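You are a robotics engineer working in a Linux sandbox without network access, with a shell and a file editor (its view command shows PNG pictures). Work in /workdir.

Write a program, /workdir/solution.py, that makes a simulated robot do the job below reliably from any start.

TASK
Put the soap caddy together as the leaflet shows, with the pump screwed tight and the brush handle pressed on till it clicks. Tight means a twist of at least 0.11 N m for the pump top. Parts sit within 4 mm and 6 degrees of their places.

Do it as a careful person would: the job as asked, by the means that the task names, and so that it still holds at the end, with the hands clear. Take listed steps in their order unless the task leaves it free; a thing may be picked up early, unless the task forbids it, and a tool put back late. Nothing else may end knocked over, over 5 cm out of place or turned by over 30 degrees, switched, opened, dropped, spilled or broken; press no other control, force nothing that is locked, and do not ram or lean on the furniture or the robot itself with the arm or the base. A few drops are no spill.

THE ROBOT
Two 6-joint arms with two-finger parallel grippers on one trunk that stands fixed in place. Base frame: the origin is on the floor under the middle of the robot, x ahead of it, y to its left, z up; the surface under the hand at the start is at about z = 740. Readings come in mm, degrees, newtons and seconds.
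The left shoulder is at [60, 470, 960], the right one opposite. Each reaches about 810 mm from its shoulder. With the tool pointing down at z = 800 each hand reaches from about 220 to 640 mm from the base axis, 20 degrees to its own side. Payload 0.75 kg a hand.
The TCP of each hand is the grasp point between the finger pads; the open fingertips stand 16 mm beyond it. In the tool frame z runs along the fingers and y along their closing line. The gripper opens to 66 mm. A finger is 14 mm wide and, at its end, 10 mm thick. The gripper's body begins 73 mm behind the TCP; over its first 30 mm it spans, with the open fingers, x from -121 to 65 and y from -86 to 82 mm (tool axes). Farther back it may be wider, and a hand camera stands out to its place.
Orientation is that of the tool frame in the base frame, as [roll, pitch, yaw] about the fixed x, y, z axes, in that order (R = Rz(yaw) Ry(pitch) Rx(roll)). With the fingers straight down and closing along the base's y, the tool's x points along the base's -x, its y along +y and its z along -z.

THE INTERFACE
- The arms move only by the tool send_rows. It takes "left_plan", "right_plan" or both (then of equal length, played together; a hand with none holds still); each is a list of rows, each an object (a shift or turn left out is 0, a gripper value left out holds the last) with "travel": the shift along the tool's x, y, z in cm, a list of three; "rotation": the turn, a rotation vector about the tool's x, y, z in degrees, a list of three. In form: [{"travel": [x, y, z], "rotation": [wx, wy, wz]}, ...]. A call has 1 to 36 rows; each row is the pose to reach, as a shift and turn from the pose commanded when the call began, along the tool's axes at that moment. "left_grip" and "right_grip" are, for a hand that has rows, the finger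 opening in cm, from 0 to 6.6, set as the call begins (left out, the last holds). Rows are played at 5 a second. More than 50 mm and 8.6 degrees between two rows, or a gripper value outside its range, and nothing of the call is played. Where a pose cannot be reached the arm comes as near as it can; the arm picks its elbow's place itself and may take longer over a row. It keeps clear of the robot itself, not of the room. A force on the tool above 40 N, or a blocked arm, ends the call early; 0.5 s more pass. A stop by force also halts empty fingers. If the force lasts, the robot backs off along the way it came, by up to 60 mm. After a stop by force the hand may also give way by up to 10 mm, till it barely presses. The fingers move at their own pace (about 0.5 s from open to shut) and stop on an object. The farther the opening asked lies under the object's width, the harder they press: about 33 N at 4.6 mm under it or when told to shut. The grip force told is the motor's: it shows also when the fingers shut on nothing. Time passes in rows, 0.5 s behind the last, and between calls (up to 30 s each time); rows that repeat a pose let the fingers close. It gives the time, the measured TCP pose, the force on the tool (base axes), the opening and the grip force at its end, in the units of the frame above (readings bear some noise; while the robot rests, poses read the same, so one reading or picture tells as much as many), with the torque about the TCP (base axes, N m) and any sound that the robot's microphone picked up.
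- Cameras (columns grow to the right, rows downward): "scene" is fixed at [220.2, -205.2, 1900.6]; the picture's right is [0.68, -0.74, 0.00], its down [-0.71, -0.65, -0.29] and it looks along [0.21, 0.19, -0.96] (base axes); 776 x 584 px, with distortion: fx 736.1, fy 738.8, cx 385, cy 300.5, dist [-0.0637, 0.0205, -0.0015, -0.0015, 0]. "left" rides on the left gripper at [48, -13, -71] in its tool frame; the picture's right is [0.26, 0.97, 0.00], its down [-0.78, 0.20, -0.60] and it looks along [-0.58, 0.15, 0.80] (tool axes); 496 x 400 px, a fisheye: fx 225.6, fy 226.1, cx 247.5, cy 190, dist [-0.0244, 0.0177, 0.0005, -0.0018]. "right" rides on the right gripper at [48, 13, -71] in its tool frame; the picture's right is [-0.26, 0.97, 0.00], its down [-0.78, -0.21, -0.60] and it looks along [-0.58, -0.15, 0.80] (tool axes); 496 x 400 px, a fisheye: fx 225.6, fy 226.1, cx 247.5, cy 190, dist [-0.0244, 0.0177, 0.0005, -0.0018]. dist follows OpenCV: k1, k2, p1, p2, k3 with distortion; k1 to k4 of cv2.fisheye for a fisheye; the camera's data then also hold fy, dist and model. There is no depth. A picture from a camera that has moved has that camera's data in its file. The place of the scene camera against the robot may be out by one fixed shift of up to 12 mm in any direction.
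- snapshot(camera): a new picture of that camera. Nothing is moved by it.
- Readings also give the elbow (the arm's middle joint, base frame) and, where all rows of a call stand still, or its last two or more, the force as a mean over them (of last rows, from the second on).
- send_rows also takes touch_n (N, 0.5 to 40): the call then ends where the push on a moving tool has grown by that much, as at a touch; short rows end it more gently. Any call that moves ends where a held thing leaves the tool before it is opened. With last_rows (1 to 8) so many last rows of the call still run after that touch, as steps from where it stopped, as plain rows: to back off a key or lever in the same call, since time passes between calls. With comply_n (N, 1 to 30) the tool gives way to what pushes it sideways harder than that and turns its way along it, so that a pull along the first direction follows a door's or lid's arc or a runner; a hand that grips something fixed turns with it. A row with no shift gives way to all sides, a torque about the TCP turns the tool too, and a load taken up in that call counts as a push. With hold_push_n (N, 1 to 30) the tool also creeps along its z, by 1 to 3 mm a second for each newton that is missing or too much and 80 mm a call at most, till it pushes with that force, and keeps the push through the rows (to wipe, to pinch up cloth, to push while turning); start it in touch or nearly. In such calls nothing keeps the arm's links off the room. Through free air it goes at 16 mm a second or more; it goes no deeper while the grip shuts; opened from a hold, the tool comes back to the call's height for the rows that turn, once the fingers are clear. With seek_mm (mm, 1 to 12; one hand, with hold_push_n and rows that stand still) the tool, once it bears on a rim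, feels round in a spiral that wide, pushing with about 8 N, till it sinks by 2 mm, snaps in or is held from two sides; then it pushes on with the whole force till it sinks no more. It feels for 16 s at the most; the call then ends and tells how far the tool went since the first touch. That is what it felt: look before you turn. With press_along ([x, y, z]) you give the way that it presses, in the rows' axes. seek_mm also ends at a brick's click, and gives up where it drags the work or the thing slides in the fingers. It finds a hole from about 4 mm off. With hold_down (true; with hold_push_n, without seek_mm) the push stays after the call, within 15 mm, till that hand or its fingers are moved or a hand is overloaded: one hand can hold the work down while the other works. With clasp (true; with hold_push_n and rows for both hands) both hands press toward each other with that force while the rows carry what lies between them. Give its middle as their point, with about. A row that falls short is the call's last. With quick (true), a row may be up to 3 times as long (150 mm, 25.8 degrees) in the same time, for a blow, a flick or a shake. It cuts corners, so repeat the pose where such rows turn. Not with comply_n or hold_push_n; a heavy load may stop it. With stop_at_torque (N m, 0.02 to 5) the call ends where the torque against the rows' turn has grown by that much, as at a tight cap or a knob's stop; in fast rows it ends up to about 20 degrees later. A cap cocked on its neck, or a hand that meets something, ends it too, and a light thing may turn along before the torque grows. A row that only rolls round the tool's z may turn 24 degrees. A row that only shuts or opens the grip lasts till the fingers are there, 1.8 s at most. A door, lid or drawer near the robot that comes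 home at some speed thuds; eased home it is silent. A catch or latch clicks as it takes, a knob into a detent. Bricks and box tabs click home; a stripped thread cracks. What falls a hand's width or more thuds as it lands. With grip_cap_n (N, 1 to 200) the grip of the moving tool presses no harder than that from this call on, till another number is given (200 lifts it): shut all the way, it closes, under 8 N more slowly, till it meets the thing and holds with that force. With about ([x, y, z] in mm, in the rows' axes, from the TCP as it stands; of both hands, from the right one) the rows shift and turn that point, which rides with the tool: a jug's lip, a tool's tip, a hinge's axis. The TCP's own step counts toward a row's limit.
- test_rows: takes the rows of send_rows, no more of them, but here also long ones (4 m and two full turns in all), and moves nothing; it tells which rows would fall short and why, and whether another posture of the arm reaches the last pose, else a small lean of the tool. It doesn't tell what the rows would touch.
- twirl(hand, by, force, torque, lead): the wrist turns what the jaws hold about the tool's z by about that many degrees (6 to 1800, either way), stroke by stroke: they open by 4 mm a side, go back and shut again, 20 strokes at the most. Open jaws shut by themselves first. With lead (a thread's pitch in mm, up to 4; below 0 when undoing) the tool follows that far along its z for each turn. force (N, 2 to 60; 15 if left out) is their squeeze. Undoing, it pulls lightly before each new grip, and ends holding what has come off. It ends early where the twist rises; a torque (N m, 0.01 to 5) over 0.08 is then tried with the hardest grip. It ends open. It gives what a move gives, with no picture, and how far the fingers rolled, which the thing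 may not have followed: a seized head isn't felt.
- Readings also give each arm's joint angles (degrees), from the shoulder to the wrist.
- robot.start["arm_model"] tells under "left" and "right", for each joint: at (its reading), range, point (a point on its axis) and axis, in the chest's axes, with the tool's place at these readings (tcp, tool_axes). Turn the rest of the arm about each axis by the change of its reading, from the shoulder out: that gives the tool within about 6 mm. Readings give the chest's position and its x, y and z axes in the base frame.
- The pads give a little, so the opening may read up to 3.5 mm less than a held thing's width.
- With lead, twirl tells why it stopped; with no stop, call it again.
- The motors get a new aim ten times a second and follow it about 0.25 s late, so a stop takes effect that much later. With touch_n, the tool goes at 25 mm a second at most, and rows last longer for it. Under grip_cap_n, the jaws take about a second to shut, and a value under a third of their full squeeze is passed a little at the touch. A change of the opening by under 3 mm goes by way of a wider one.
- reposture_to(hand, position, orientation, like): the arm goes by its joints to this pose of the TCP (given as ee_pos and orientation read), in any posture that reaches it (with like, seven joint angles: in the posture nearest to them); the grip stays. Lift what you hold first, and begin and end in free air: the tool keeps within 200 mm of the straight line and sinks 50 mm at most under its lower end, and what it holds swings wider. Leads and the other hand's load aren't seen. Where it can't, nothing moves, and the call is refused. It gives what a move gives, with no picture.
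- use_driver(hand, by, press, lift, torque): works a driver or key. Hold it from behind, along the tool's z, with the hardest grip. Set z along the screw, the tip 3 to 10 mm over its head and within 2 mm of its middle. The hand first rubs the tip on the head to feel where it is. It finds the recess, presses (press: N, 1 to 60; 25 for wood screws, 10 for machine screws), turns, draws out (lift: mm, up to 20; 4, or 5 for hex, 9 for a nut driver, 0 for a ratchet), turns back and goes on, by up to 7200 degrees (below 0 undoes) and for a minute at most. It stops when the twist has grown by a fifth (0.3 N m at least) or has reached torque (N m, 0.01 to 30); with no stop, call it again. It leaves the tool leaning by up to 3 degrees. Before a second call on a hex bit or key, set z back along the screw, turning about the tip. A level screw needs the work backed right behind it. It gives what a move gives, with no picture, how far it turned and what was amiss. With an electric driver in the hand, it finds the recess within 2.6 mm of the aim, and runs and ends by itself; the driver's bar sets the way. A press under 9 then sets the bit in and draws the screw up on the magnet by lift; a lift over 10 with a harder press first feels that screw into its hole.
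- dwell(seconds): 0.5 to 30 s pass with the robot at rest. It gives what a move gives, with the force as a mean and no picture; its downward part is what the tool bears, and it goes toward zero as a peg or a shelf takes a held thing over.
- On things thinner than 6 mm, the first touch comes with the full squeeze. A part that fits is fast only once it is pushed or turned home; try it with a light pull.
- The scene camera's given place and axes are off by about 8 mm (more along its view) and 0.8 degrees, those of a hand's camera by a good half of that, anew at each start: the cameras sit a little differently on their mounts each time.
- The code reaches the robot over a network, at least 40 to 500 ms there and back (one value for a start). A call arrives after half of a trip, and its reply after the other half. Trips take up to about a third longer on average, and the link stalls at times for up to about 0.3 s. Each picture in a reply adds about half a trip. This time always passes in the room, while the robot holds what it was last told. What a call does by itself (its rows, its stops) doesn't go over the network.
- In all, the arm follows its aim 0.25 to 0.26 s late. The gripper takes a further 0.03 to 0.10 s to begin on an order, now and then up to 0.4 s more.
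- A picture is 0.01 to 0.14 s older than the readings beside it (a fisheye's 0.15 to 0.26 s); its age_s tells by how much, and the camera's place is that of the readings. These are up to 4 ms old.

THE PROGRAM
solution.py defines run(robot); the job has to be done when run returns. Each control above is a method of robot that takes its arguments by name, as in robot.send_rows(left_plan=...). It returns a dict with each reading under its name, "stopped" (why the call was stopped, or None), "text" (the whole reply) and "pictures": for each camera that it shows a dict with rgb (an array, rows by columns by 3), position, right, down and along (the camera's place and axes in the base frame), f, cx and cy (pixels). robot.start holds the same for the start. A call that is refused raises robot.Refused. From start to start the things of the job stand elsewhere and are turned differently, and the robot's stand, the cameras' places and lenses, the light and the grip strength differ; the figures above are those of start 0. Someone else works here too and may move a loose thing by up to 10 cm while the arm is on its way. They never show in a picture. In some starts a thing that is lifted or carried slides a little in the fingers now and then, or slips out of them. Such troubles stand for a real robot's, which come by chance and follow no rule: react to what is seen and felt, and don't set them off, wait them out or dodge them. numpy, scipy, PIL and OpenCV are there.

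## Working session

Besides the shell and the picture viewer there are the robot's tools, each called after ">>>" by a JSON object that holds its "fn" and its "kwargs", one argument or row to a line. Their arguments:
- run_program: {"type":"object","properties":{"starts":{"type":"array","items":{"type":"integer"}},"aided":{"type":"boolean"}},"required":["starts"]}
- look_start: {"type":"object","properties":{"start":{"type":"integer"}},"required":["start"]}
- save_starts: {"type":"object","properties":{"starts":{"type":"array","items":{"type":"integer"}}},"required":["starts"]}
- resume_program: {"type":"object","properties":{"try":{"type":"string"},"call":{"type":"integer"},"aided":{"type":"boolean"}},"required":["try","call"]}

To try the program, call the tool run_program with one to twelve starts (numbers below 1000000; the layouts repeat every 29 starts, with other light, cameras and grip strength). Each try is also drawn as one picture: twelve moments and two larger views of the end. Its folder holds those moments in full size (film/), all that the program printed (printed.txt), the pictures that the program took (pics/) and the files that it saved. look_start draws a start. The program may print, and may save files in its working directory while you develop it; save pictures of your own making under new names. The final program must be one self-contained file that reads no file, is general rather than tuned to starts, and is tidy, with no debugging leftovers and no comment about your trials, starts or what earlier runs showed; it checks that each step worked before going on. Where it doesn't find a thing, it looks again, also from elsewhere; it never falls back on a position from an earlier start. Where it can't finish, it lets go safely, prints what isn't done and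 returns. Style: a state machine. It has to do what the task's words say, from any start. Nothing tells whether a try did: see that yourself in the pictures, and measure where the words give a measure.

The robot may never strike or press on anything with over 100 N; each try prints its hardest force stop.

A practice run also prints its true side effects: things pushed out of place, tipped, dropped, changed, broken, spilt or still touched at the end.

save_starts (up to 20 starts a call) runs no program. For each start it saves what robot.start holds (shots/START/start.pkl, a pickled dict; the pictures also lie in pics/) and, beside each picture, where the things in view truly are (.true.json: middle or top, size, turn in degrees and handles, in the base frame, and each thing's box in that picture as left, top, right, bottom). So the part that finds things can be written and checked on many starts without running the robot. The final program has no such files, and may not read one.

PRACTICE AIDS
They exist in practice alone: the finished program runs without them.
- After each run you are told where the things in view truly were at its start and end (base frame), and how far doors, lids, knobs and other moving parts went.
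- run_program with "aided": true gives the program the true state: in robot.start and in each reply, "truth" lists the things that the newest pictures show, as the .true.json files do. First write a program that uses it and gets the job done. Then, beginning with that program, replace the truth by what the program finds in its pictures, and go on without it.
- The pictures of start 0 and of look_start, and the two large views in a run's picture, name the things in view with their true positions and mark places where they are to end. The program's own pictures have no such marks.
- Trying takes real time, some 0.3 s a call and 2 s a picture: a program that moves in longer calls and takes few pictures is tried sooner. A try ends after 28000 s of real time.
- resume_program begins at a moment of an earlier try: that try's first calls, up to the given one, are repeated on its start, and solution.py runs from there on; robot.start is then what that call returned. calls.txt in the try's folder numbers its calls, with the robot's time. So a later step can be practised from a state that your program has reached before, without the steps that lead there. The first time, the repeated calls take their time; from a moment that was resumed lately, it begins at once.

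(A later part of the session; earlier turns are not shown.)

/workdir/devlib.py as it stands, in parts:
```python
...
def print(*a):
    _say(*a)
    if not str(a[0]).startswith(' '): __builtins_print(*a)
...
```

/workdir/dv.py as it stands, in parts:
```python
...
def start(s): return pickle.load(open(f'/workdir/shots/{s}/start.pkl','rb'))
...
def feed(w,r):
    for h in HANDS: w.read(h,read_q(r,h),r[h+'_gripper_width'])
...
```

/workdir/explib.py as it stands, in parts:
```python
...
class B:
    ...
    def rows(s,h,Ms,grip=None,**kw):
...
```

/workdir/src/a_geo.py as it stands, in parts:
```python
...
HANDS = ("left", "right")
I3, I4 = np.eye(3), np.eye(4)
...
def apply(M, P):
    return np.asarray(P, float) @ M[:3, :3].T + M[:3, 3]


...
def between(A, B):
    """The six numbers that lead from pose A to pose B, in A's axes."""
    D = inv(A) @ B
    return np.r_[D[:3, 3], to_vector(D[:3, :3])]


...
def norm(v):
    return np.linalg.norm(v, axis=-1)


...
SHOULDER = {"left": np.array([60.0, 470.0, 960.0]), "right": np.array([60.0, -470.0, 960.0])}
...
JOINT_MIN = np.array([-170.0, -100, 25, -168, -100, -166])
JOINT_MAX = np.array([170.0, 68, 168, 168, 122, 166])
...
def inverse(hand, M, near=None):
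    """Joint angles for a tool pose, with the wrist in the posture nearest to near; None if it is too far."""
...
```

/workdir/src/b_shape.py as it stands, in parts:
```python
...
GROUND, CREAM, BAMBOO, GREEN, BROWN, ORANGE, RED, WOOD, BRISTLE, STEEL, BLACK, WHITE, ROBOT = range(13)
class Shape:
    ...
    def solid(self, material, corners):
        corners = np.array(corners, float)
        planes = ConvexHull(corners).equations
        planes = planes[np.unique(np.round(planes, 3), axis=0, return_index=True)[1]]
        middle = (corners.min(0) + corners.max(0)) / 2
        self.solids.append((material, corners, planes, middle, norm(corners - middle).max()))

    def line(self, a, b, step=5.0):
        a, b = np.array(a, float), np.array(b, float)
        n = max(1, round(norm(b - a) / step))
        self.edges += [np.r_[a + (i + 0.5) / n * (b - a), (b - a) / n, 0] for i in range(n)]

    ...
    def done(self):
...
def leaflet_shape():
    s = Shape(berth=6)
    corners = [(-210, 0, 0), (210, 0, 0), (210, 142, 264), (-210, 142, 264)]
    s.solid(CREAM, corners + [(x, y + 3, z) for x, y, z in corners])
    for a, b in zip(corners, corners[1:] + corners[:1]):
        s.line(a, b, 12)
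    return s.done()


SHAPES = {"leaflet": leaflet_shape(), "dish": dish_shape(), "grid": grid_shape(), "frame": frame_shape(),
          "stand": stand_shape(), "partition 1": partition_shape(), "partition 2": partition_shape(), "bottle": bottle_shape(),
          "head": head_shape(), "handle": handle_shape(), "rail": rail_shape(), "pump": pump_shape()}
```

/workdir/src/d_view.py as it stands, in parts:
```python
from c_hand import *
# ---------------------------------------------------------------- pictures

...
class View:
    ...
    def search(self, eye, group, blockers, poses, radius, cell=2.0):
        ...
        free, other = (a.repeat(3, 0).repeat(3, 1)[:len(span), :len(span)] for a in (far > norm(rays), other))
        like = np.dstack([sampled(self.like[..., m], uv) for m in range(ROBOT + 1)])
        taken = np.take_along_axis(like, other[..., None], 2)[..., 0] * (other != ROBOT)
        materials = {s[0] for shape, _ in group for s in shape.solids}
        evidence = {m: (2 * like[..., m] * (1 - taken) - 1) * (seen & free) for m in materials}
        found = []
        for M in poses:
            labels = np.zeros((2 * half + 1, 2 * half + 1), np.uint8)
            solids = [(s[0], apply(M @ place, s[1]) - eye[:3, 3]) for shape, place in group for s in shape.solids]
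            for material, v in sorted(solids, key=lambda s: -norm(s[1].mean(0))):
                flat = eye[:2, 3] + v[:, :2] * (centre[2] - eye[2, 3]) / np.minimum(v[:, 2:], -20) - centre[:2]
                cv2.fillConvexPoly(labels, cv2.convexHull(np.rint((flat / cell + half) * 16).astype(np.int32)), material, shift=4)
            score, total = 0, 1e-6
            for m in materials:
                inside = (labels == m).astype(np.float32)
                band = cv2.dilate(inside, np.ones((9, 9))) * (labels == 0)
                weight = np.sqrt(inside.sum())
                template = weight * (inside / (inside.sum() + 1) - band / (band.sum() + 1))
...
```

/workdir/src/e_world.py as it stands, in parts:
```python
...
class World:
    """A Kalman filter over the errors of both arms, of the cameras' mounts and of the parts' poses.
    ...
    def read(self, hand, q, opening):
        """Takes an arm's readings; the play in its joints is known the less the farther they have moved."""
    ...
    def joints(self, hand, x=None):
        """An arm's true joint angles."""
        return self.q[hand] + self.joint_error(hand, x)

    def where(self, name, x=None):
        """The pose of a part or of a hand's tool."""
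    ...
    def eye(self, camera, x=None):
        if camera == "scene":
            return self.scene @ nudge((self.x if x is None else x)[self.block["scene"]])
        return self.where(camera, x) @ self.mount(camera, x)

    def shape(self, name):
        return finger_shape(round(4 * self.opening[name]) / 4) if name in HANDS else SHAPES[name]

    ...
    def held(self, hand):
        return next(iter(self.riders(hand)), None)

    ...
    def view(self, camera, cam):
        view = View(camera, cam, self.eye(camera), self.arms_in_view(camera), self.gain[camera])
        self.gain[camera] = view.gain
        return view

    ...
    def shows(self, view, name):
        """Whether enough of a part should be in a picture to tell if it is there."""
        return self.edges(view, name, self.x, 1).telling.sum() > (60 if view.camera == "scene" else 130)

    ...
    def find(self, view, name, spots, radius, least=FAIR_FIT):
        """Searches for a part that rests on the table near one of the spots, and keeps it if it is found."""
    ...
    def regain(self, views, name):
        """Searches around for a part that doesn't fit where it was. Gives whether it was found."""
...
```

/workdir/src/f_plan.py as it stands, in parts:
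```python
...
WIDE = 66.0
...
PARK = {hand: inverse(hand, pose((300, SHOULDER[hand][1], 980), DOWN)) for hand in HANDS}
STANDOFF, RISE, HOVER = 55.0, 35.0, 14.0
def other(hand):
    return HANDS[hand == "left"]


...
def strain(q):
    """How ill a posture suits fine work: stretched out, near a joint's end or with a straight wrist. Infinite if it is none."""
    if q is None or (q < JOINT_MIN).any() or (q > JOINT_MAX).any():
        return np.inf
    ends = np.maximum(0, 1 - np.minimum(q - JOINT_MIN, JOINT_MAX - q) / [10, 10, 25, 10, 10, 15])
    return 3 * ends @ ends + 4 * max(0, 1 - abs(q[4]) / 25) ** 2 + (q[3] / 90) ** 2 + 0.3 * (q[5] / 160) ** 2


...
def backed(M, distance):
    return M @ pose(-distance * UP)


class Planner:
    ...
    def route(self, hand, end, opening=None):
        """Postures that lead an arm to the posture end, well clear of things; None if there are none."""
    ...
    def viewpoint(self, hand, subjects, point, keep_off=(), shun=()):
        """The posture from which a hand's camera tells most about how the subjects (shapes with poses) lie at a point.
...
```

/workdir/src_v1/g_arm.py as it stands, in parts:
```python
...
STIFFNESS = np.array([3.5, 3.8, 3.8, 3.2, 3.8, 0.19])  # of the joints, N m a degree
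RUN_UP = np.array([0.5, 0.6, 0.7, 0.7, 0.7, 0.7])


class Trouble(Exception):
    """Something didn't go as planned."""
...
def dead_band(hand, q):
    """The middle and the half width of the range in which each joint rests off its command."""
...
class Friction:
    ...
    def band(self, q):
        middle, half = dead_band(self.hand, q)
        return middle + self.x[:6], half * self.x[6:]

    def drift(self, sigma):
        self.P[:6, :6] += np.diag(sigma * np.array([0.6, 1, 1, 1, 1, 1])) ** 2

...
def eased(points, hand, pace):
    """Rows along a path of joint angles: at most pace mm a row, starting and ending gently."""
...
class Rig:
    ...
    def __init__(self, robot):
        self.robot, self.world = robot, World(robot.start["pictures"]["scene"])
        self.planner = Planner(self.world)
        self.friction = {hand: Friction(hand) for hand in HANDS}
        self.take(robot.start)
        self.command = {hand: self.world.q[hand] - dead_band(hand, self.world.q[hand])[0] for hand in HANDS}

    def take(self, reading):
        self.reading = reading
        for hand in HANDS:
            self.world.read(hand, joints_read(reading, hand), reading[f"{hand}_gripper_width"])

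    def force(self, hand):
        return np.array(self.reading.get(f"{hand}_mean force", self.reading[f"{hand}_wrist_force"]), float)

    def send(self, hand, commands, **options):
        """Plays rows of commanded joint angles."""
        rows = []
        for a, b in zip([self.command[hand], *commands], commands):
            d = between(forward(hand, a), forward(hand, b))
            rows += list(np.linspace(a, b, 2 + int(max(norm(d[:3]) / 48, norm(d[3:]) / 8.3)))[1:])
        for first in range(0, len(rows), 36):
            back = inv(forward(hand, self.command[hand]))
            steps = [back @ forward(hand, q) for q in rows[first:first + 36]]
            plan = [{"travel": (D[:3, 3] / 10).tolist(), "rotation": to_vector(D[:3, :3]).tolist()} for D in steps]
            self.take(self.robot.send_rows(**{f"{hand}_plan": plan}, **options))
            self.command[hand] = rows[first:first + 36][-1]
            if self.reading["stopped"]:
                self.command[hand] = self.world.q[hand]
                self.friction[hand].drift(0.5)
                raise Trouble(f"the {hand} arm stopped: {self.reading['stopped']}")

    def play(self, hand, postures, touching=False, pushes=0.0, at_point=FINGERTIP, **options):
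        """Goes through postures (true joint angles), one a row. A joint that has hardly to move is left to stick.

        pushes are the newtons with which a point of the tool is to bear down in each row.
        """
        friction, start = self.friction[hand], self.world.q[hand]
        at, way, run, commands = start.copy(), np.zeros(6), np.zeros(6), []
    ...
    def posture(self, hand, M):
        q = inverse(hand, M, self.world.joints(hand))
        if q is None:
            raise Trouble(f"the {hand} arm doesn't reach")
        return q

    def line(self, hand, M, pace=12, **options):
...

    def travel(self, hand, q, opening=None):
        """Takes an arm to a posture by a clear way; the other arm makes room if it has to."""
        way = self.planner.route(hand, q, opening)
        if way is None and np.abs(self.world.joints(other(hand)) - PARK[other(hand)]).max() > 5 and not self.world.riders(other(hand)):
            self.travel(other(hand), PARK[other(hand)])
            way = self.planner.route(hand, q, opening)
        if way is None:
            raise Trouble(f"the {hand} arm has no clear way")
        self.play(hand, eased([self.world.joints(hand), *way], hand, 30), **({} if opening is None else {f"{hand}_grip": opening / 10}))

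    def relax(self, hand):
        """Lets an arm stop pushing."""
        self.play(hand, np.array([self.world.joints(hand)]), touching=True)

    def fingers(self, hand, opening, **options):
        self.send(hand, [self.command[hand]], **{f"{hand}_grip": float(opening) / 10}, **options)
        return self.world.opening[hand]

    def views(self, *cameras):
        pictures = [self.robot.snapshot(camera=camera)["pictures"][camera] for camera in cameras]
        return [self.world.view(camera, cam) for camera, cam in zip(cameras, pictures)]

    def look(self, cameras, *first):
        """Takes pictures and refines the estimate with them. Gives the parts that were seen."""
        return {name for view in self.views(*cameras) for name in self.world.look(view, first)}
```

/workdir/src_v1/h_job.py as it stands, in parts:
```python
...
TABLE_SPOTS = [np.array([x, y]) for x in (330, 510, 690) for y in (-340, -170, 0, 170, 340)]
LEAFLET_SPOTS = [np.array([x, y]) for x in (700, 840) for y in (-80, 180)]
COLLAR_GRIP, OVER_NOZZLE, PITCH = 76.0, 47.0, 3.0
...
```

View /workdir/v/a.png

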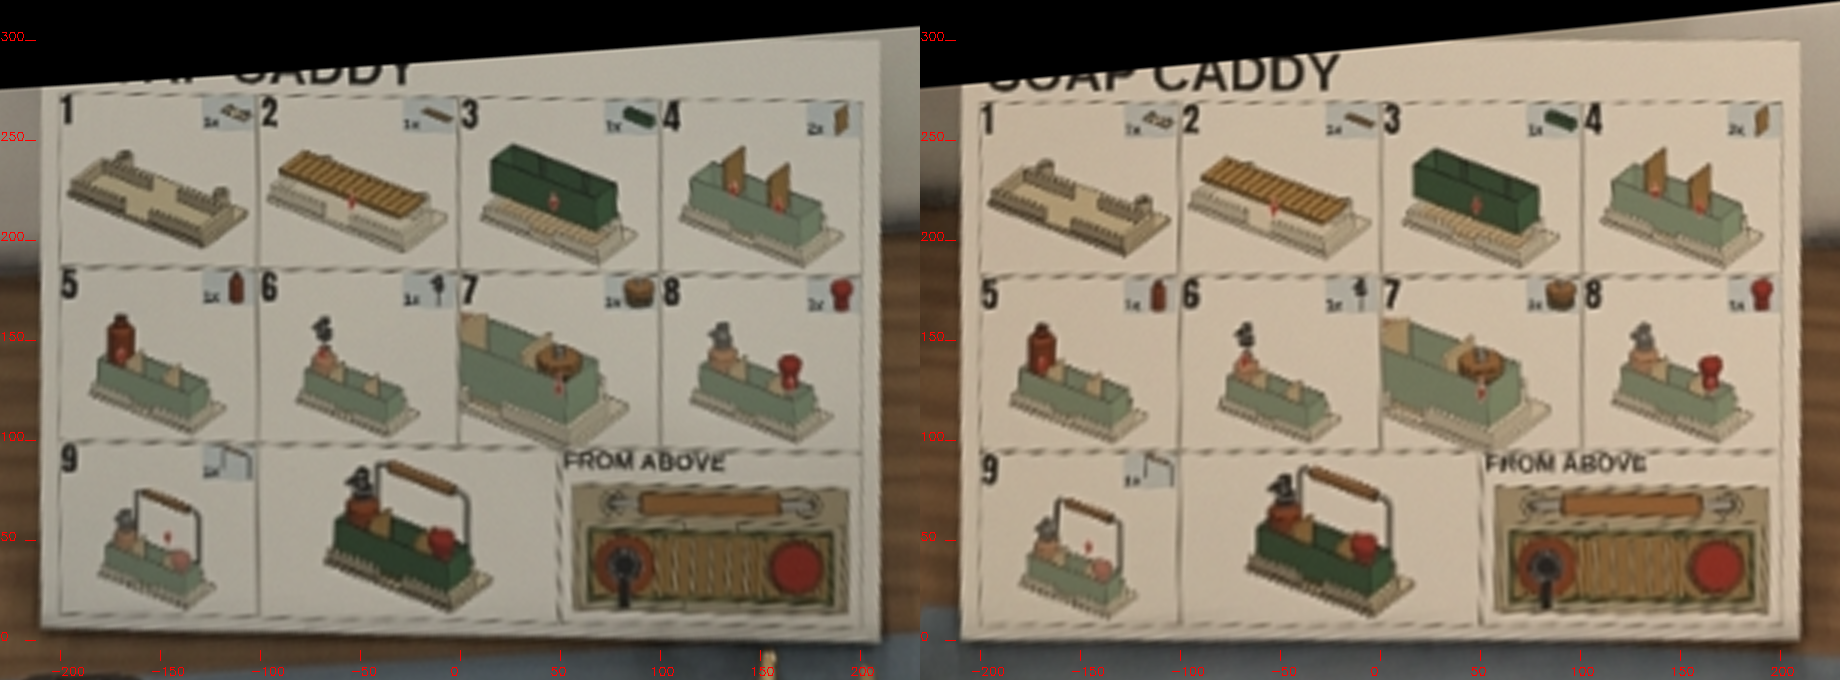

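```bash
cd /workdir && export OMP_NUM_THREADS=1 OPENBLAS_NUM_THREADS=1 && python - <<'E'
s=open('src/b_shape.py').read()
s=s.replace('''        s.line(a, b, 12)
    return s.done()
''','''        s.line(a, b, 12)
    drawings = {GREEN: ([(18, 238), (30, 246), (79, 229), (69, 206), (18, 222)], [(-62, 52), (5, 38), (-4, 24), (-62, 40)],
                        [(3, 145), (68, 122), (59, 108), (3, 122)]),
                BAMBOO: ([(100, 22), (150, 22), (150, 51), (100, 51)], [(-90, 234), (-81, 242), (-19, 220), (-27, 211)]),
                RED: ([(158, 27), (178, 27), (178, 47), (158, 47)],)}
    for material, outlines in drawings.items():
        for outline in outlines:
            s.solid(material, [(x, 0.474 * up - proud, 0.881 * up) for x, up in outline for proud in (0, 1)])
    return s.done()
''')
open('src/b_shape.py','w').write(s)
s=open('src/d_view.py').read()
s=s.replace('''            solids = [(s[0], apply(M @ place, s[1]) - eye[:3, 3]) for shape, place in group for s in shape.solids]
            for material, v in sorted(solids, key=lambda s: -norm(s[1].mean(0))):''','''            solids = [(s[0], apply(M @ place, s[1]) - eye[:3, 3]) for shape, place in group for s in shape.solids]
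            for material, v in sorted(solids, key=lambda s: -norm(s[1]).max()):''')
open('src/d_view.py','w').write(s)
s=open('src/h_job.py').read()
s=s.replace('for x in (700, 840) for y in (-80, 180)]','for x in (700, 820) for y in (-160, -40, 80, 200)]')
open('src/h_job.py','w').write(s)
E
cat > t.py <<'E'
from dv import *
for s in map(int,sys.argv[1:]):
    d=start(s); w=World(d['pictures']['scene']); feed(w,d); v=w.view('scene',d['pictures']['scene']); t=time.time()
    ok=w.find(v,'leaflet',LEAFLET_SPOTS,75)
    print(s%29,s,ok,np.round(w.trials,2).tolist()[:3],between(I4,w.where('leaflet')).round() if ok else '',round(time.time()-t))
E
(python t.py $(seq 0 2 39) > /tmp/a.txt & python t.py $(seq 1 2 39) > /tmp/b.txt; wait); cat /tmp/a.txt /tmp/b.txt | sort -n
```

```text
0 0 True [[1.36, 1.0]] [695.  76. 742.  -1.   0. -87.] 3
0 29 True [[1.31, 1.0], [1.28, 1.0]] [669.  49. 743.  -2.   1. -87.] 4
1 1 True [[1.32, 1.0], [1.21, 0.97]] [625. 174. 744.  -1.   1. -89.] 3
1 30 True [[1.29, 1.0], [1.05, 0.8]] [593. 181. 743.  -1.   2. -89.] 4
2 2 True [[1.37, 1.0]] [684. 141. 743.  -1.   1. -91.] 3
2 31 True [[1.23, 0.98]] [684. 131. 743.  -2.   2. -91.] 4
3 3 True [[1.33, 1.0], [1.23, 1.0]] [678. 100. 743.  -1.   1. -90.] 4
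3 32 True [[1.3, 0.99]] [698. 104. 742.  -1.   1. -91.] 4
4 33 True [[1.33, 1.0]] [ 638. -133.  743.   -1.    1.  -88.] 4
4 4 True [[1.26, 1.0]] [ 649. -123.  742.   -1.    1.  -88.] 3
5 34 True [[1.36, 1.0]] [701.  96. 742.  -1.   1. -90.] 4
5 5 True [[1.32, 1.0], [1.26, 0.98], [1.19, 0.96]] [714.  95. 743.  -1.   1. -90.] 3
6 35 True [[1.33, 1.0], [1.3, 1.0], [1.16, 0.92]] [728. 131. 743.  -2.   2. -92.] 5
6 6 True [[1.39, 1.0]] [760. 124. 741.  -1.   1. -93.] 3
7 36 True [[1.32, 0.98]] [691.  50. 743.  -2.   1. -89.] 4
7 7 True [[1.38, 1.0], [1.37, 1.0]] [691.  50. 742.  -1.   1. -89.] 3
8 37 True [[1.26, 1.0], [1.22, 1.0], [1.2, 1.0]] [649.  54. 742.  -1.   1. -88.] 4
8 8 True [[1.26, 0.97], [0.66, 0.45]] [639.  83. 743.  -2.   2. -88.] 3
9 38 True [[1.29, 0.99]] [671.  44. 742.  -1.   1. -93.] 4
9 9 True [[1.31, 0.99], [1.24, 0.99]] [651.  62. 742.  -2.   1. -94.] 3
10 10 True [[1.29, 1.0]] [713. -40. 743.  -1.   2. -91.] 3
10 39 True [[1.33, 1.0]] [699. -39. 743.  -1.   1. -92.] 4
11 11 True [[1.41, 1.0]] [679.   8. 742.  -1.   1. -94.] 3
12 12 True [[1.35, 1.0], [1.13, 0.91]] [733.  41. 742.  -1.   2. -90.] 4
13 13 True [[1.33, 1.0]] [680. -84. 742.  -2.   1. -88.] 3
14 14 True [[1.32, 0.98]] [694. -68. 742.  -2.   1. -90.] 3
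15 15 True [[1.25, 0.95]] [652. -74. 740.  -1.  -0. -91.] 3
16 16 True [[1.36, 1.0]] [639.   9. 742.  -1.   2. -90.] 3
17 17 True [[1.36, 1.0]] [684. -17. 743.  -1.   1. -93.] 3
18 18 True [[1.4, 1.0]] [694.  48. 742.  -1.   1. -86.] 3
19 19 True [[1.35, 1.0]] [691.   4. 742.  -1.   1. -88.] 4
20 20 True [[1.43, 1.0], [1.25, 0.92]] [727. 141. 743.  -1.   1. -87.] 3
21 21 True [[1.36, 1.0]] [ 745. -134.  741.   -1.    2.  -88.] 4
22 22 True [[1.31, 1.0]] [641.  82. 743.  -1.   1. -92.] 3
23 23 True [[1.36, 0.99], [1.26, 0.97]] [650.   8. 742.  -1.   2. -90.] 4
24 24 True [[1.27, 0.98]] [647. 159. 743.  -1.   1. -93.] 4
25 25 True [[1.31, 1.0]] [631.  93. 742.  -2.   1. -89.] 3
26 26 True [[1.34, 1.0]] [649.  93. 742.  -1.   1. -88.] 3
27 27 True [[1.35, 1.0]] [703.  -1. 742.  -1.   1. -91.] 4
28 28 True [[1.4, 1.0]] [700.  37. 743.  -1.   1. -90.] 4
```

```bash
cd /workdir && python - <<'E'
s=open('src/b_shape.py').read()
s=s.replace('corners = [(-210, 0, 0), (210, 0, 0), (210, 142, 264), (-210, 142, 264)]','corners = [(-210, 0, 2.5), (210, 0, 2.5), (210, 147, 263.5), (-210, 147, 263.5)]')
s=s.replace('(x, 0.474 * up - proud, 0.881 * up)','(x, 0.491 * up - proud, 2.5 + 0.871 * up)')
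open('src/b_shape.py','w').write(s)

s=open('src/g_arm.py').read()
s=s.replace('''        self.take(robot.start)
        self.command = {hand: self.world.q[hand] - dead_band(hand, self.world.q[hand])[0] for hand in HANDS}

    def take(self, reading):
        self.reading = reading
''','''        self.clicks = 0
        self.take(robot.start)
        self.command = {hand: self.world.q[hand] - dead_band(hand, self.world.q[hand])[0] for hand in HANDS}

    def take(self, reading):
        self.reading = reading
        self.clicks += any(sound in str(reading.get("heard")) for sound in ("snap", "click"))
''')
a=s.index('    def force(self, hand)'); b=s.index('    def send(')
s=s[:a]+s[b:]
s=s.replace('''            self.take(self.robot.send_rows(**{f"{hand}_plan": plan}, **options))
            self.command[hand] = rows[first:first + 36][-1]
            if self.reading["stopped"]:
                self.command[hand] = self.world.q[hand]
                self.friction[hand].drift(0.5)
                raise Trouble(f"the {hand} arm stopped: {self.reading['stopped']}")
''','''            try:
                self.take(self.robot.send_rows(**{f"{hand}_plan": plan}, **options))
            except self.robot.Refused as refusal:
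                raise Trouble(f"the {hand} arm's move was refused: {refusal}") from refusal
            stopped, short = self.reading["stopped"], "out of reach" in self.reading["text"]
            self.command[hand] = rows[first:first + 36][-1]
            if stopped or short or np.abs(self.world.q[hand] - self.command[hand]).max() > 8:
                self.command[hand] = self.world.q[hand] - (0 if stopped else self.friction[hand].band(self.world.q[hand])[0])
                self.friction[hand].drift(0.5)
                raise Trouble(f"the {hand} arm " + (f"stopped: {stopped}" if stopped else "fell short"))
            if self.world.held(hand) and self.world.opening[hand] < EMPTY:
                raise Trouble(f"the {self.world.held(hand)} has left the fingers")
''')
s=s.replace('''RUN_UP = np.array([0.5, 0.6, 0.7, 0.7, 0.7, 0.7])
''','''RUN_UP = np.array([0.5, 0.6, 0.7, 0.7, 0.7, 0.7])
EMPTY = 1.5  # an opening with nothing between the fingers
''')
s=s.replace('''        if q is None:
            raise Trouble(f"the {hand} arm doesn't reach")
        return q
''','''        if q is None or (q < JOINT_MIN - [5, 5, 10, 5, 5, 5]).any() or (q > JOINT_MAX + 5).any():
            raise Trouble(f"the {hand} arm doesn't reach")
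        return q
''')
a=s.index('    def travel(self'); b=s.index('    def relax(')
s=s[:a]+'''    def travel(self, hand, q, opening=None):
        """Takes an arm to a posture by a clear way; the other arm makes room if it has to."""
        if q is None:
            raise Trouble(f"the {hand} arm doesn't reach")
        way = self.planner.route(hand, q, opening)
        if way is None and not self.parked(other(hand)) and not self.world.held(other(hand)):
            self.travel(other(hand), PARK[other(hand)])
            way = self.planner.route(hand, q, opening)
        if way is None:
            raise Trouble(f"the {hand} arm has no clear way")
        self.play(hand, eased([self.world.joints(hand), *way], hand, 30), **({} if opening is None else {f"{hand}_grip": opening / 10}))

    def parked(self, hand):
        return np.abs(self.world.joints(hand) - PARK[hand]).max() < 5

    def park(self, *hands):
        for hand in hands:
            if not self.parked(hand) and not self.world.held(hand):
                self.travel(hand, PARK[hand])

    def withdraw(self, hand, opening, distance=STANDOFF):
        """Opens the fingers and draws them straight back, as far as the arm goes."""
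        self.relax(hand)
        self.fingers(hand, opening)
        ends = (backed(self.world.where(hand), f * distance) for f in (1, 0.75, 0.5, 0.25, 0))
        self.line(hand, next((M for M in ends if strain(inverse(hand, M)) < np.inf), self.world.where(hand)), 8)

'''+s[b:]
a=s.index('    def look(self, cameras')
s=s[:a]+'''    def observe(self, views, *names):
        """Refines the estimate with pictures and gives the parts that were seen.

        A named part that should show but doesn't fit is searched for; if that fails, it is lost.
        """
        world = self.world
        seen = {name for view in views for name in world.look(view, names)}
        for name in names:
            if name not in seen and any(world.shows(view, name) for view in views):
                if not world.regain(views, name):
                    world.lost.append(name)
                    raise Trouble(f"the {name} isn't where it should be")
                seen.add(name)
        return seen

    def look(self, cameras, *names):
        return self.observe(self.views(*cameras), *names)

    def look_around(self, name, M):
        """Two pictures of a part at a pose, from different sides, by whichever hands are free and get there."""
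        views, shun, thing = [], [], (SHAPES[name], M)
        middle = apply(M, SHAPES[name].middle)
        hands = sorted((hand for hand in HANDS if not self.world.held(hand)), key=lambda hand: norm(SHOULDER[hand] - middle))
        for hand in 2 * hands:
            q = self.planner.viewpoint(hand, [thing], middle, [thing], shun) if len(views) < 2 else None
            if q is not None:
                self.park(other(hand))
                self.travel(hand, q, WIDE)
                views += self.views(hand)
                self.world.look(views[-1])
                shun.append(self.world.eye(hand)[:3, 3])
        return views
'''
open('src/g_arm.py','w').write(s)
E
grep -n "view.camera\|self.eye(" src/e_world.py
```

```text
185:        return self.parts(without, x) + self.arms_in_view(camera, x)
213:        return self.linearised(lambda y: inv(self.eye(camera, y)) @ self.where(name, y) @ middle, keys, x)
224:        view = View(camera, cam, self.eye(camera), self.arms_in_view(camera), self.gain[camera])
229:        back = inv(self.eye(view.camera, x))
230:        things = [(shape, back @ M) for shape, M in self.scenery(view.camera, x=x)]
239:        M, H = self.seen_from(view.camera, name, x)
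242:            aim = inv(self.eye(view.camera)) @ guess @ pose(self.shape(name).middle)
246:            M, H = self.seen_from(view.camera, name, x)
276:        hand, k = view.camera, self.block[view.camera, "mount"]
299:        H = self.seen_from(view.camera, name, self.x)[1]
318:        return self.edges(view, name, self.x, 1).telling.sum() > (60 if view.camera == "scene" else 130)
339:        return view.search(self.eye(view.camera), shapes, self.scenery(view.camera, group), poses, radius, cell)
```

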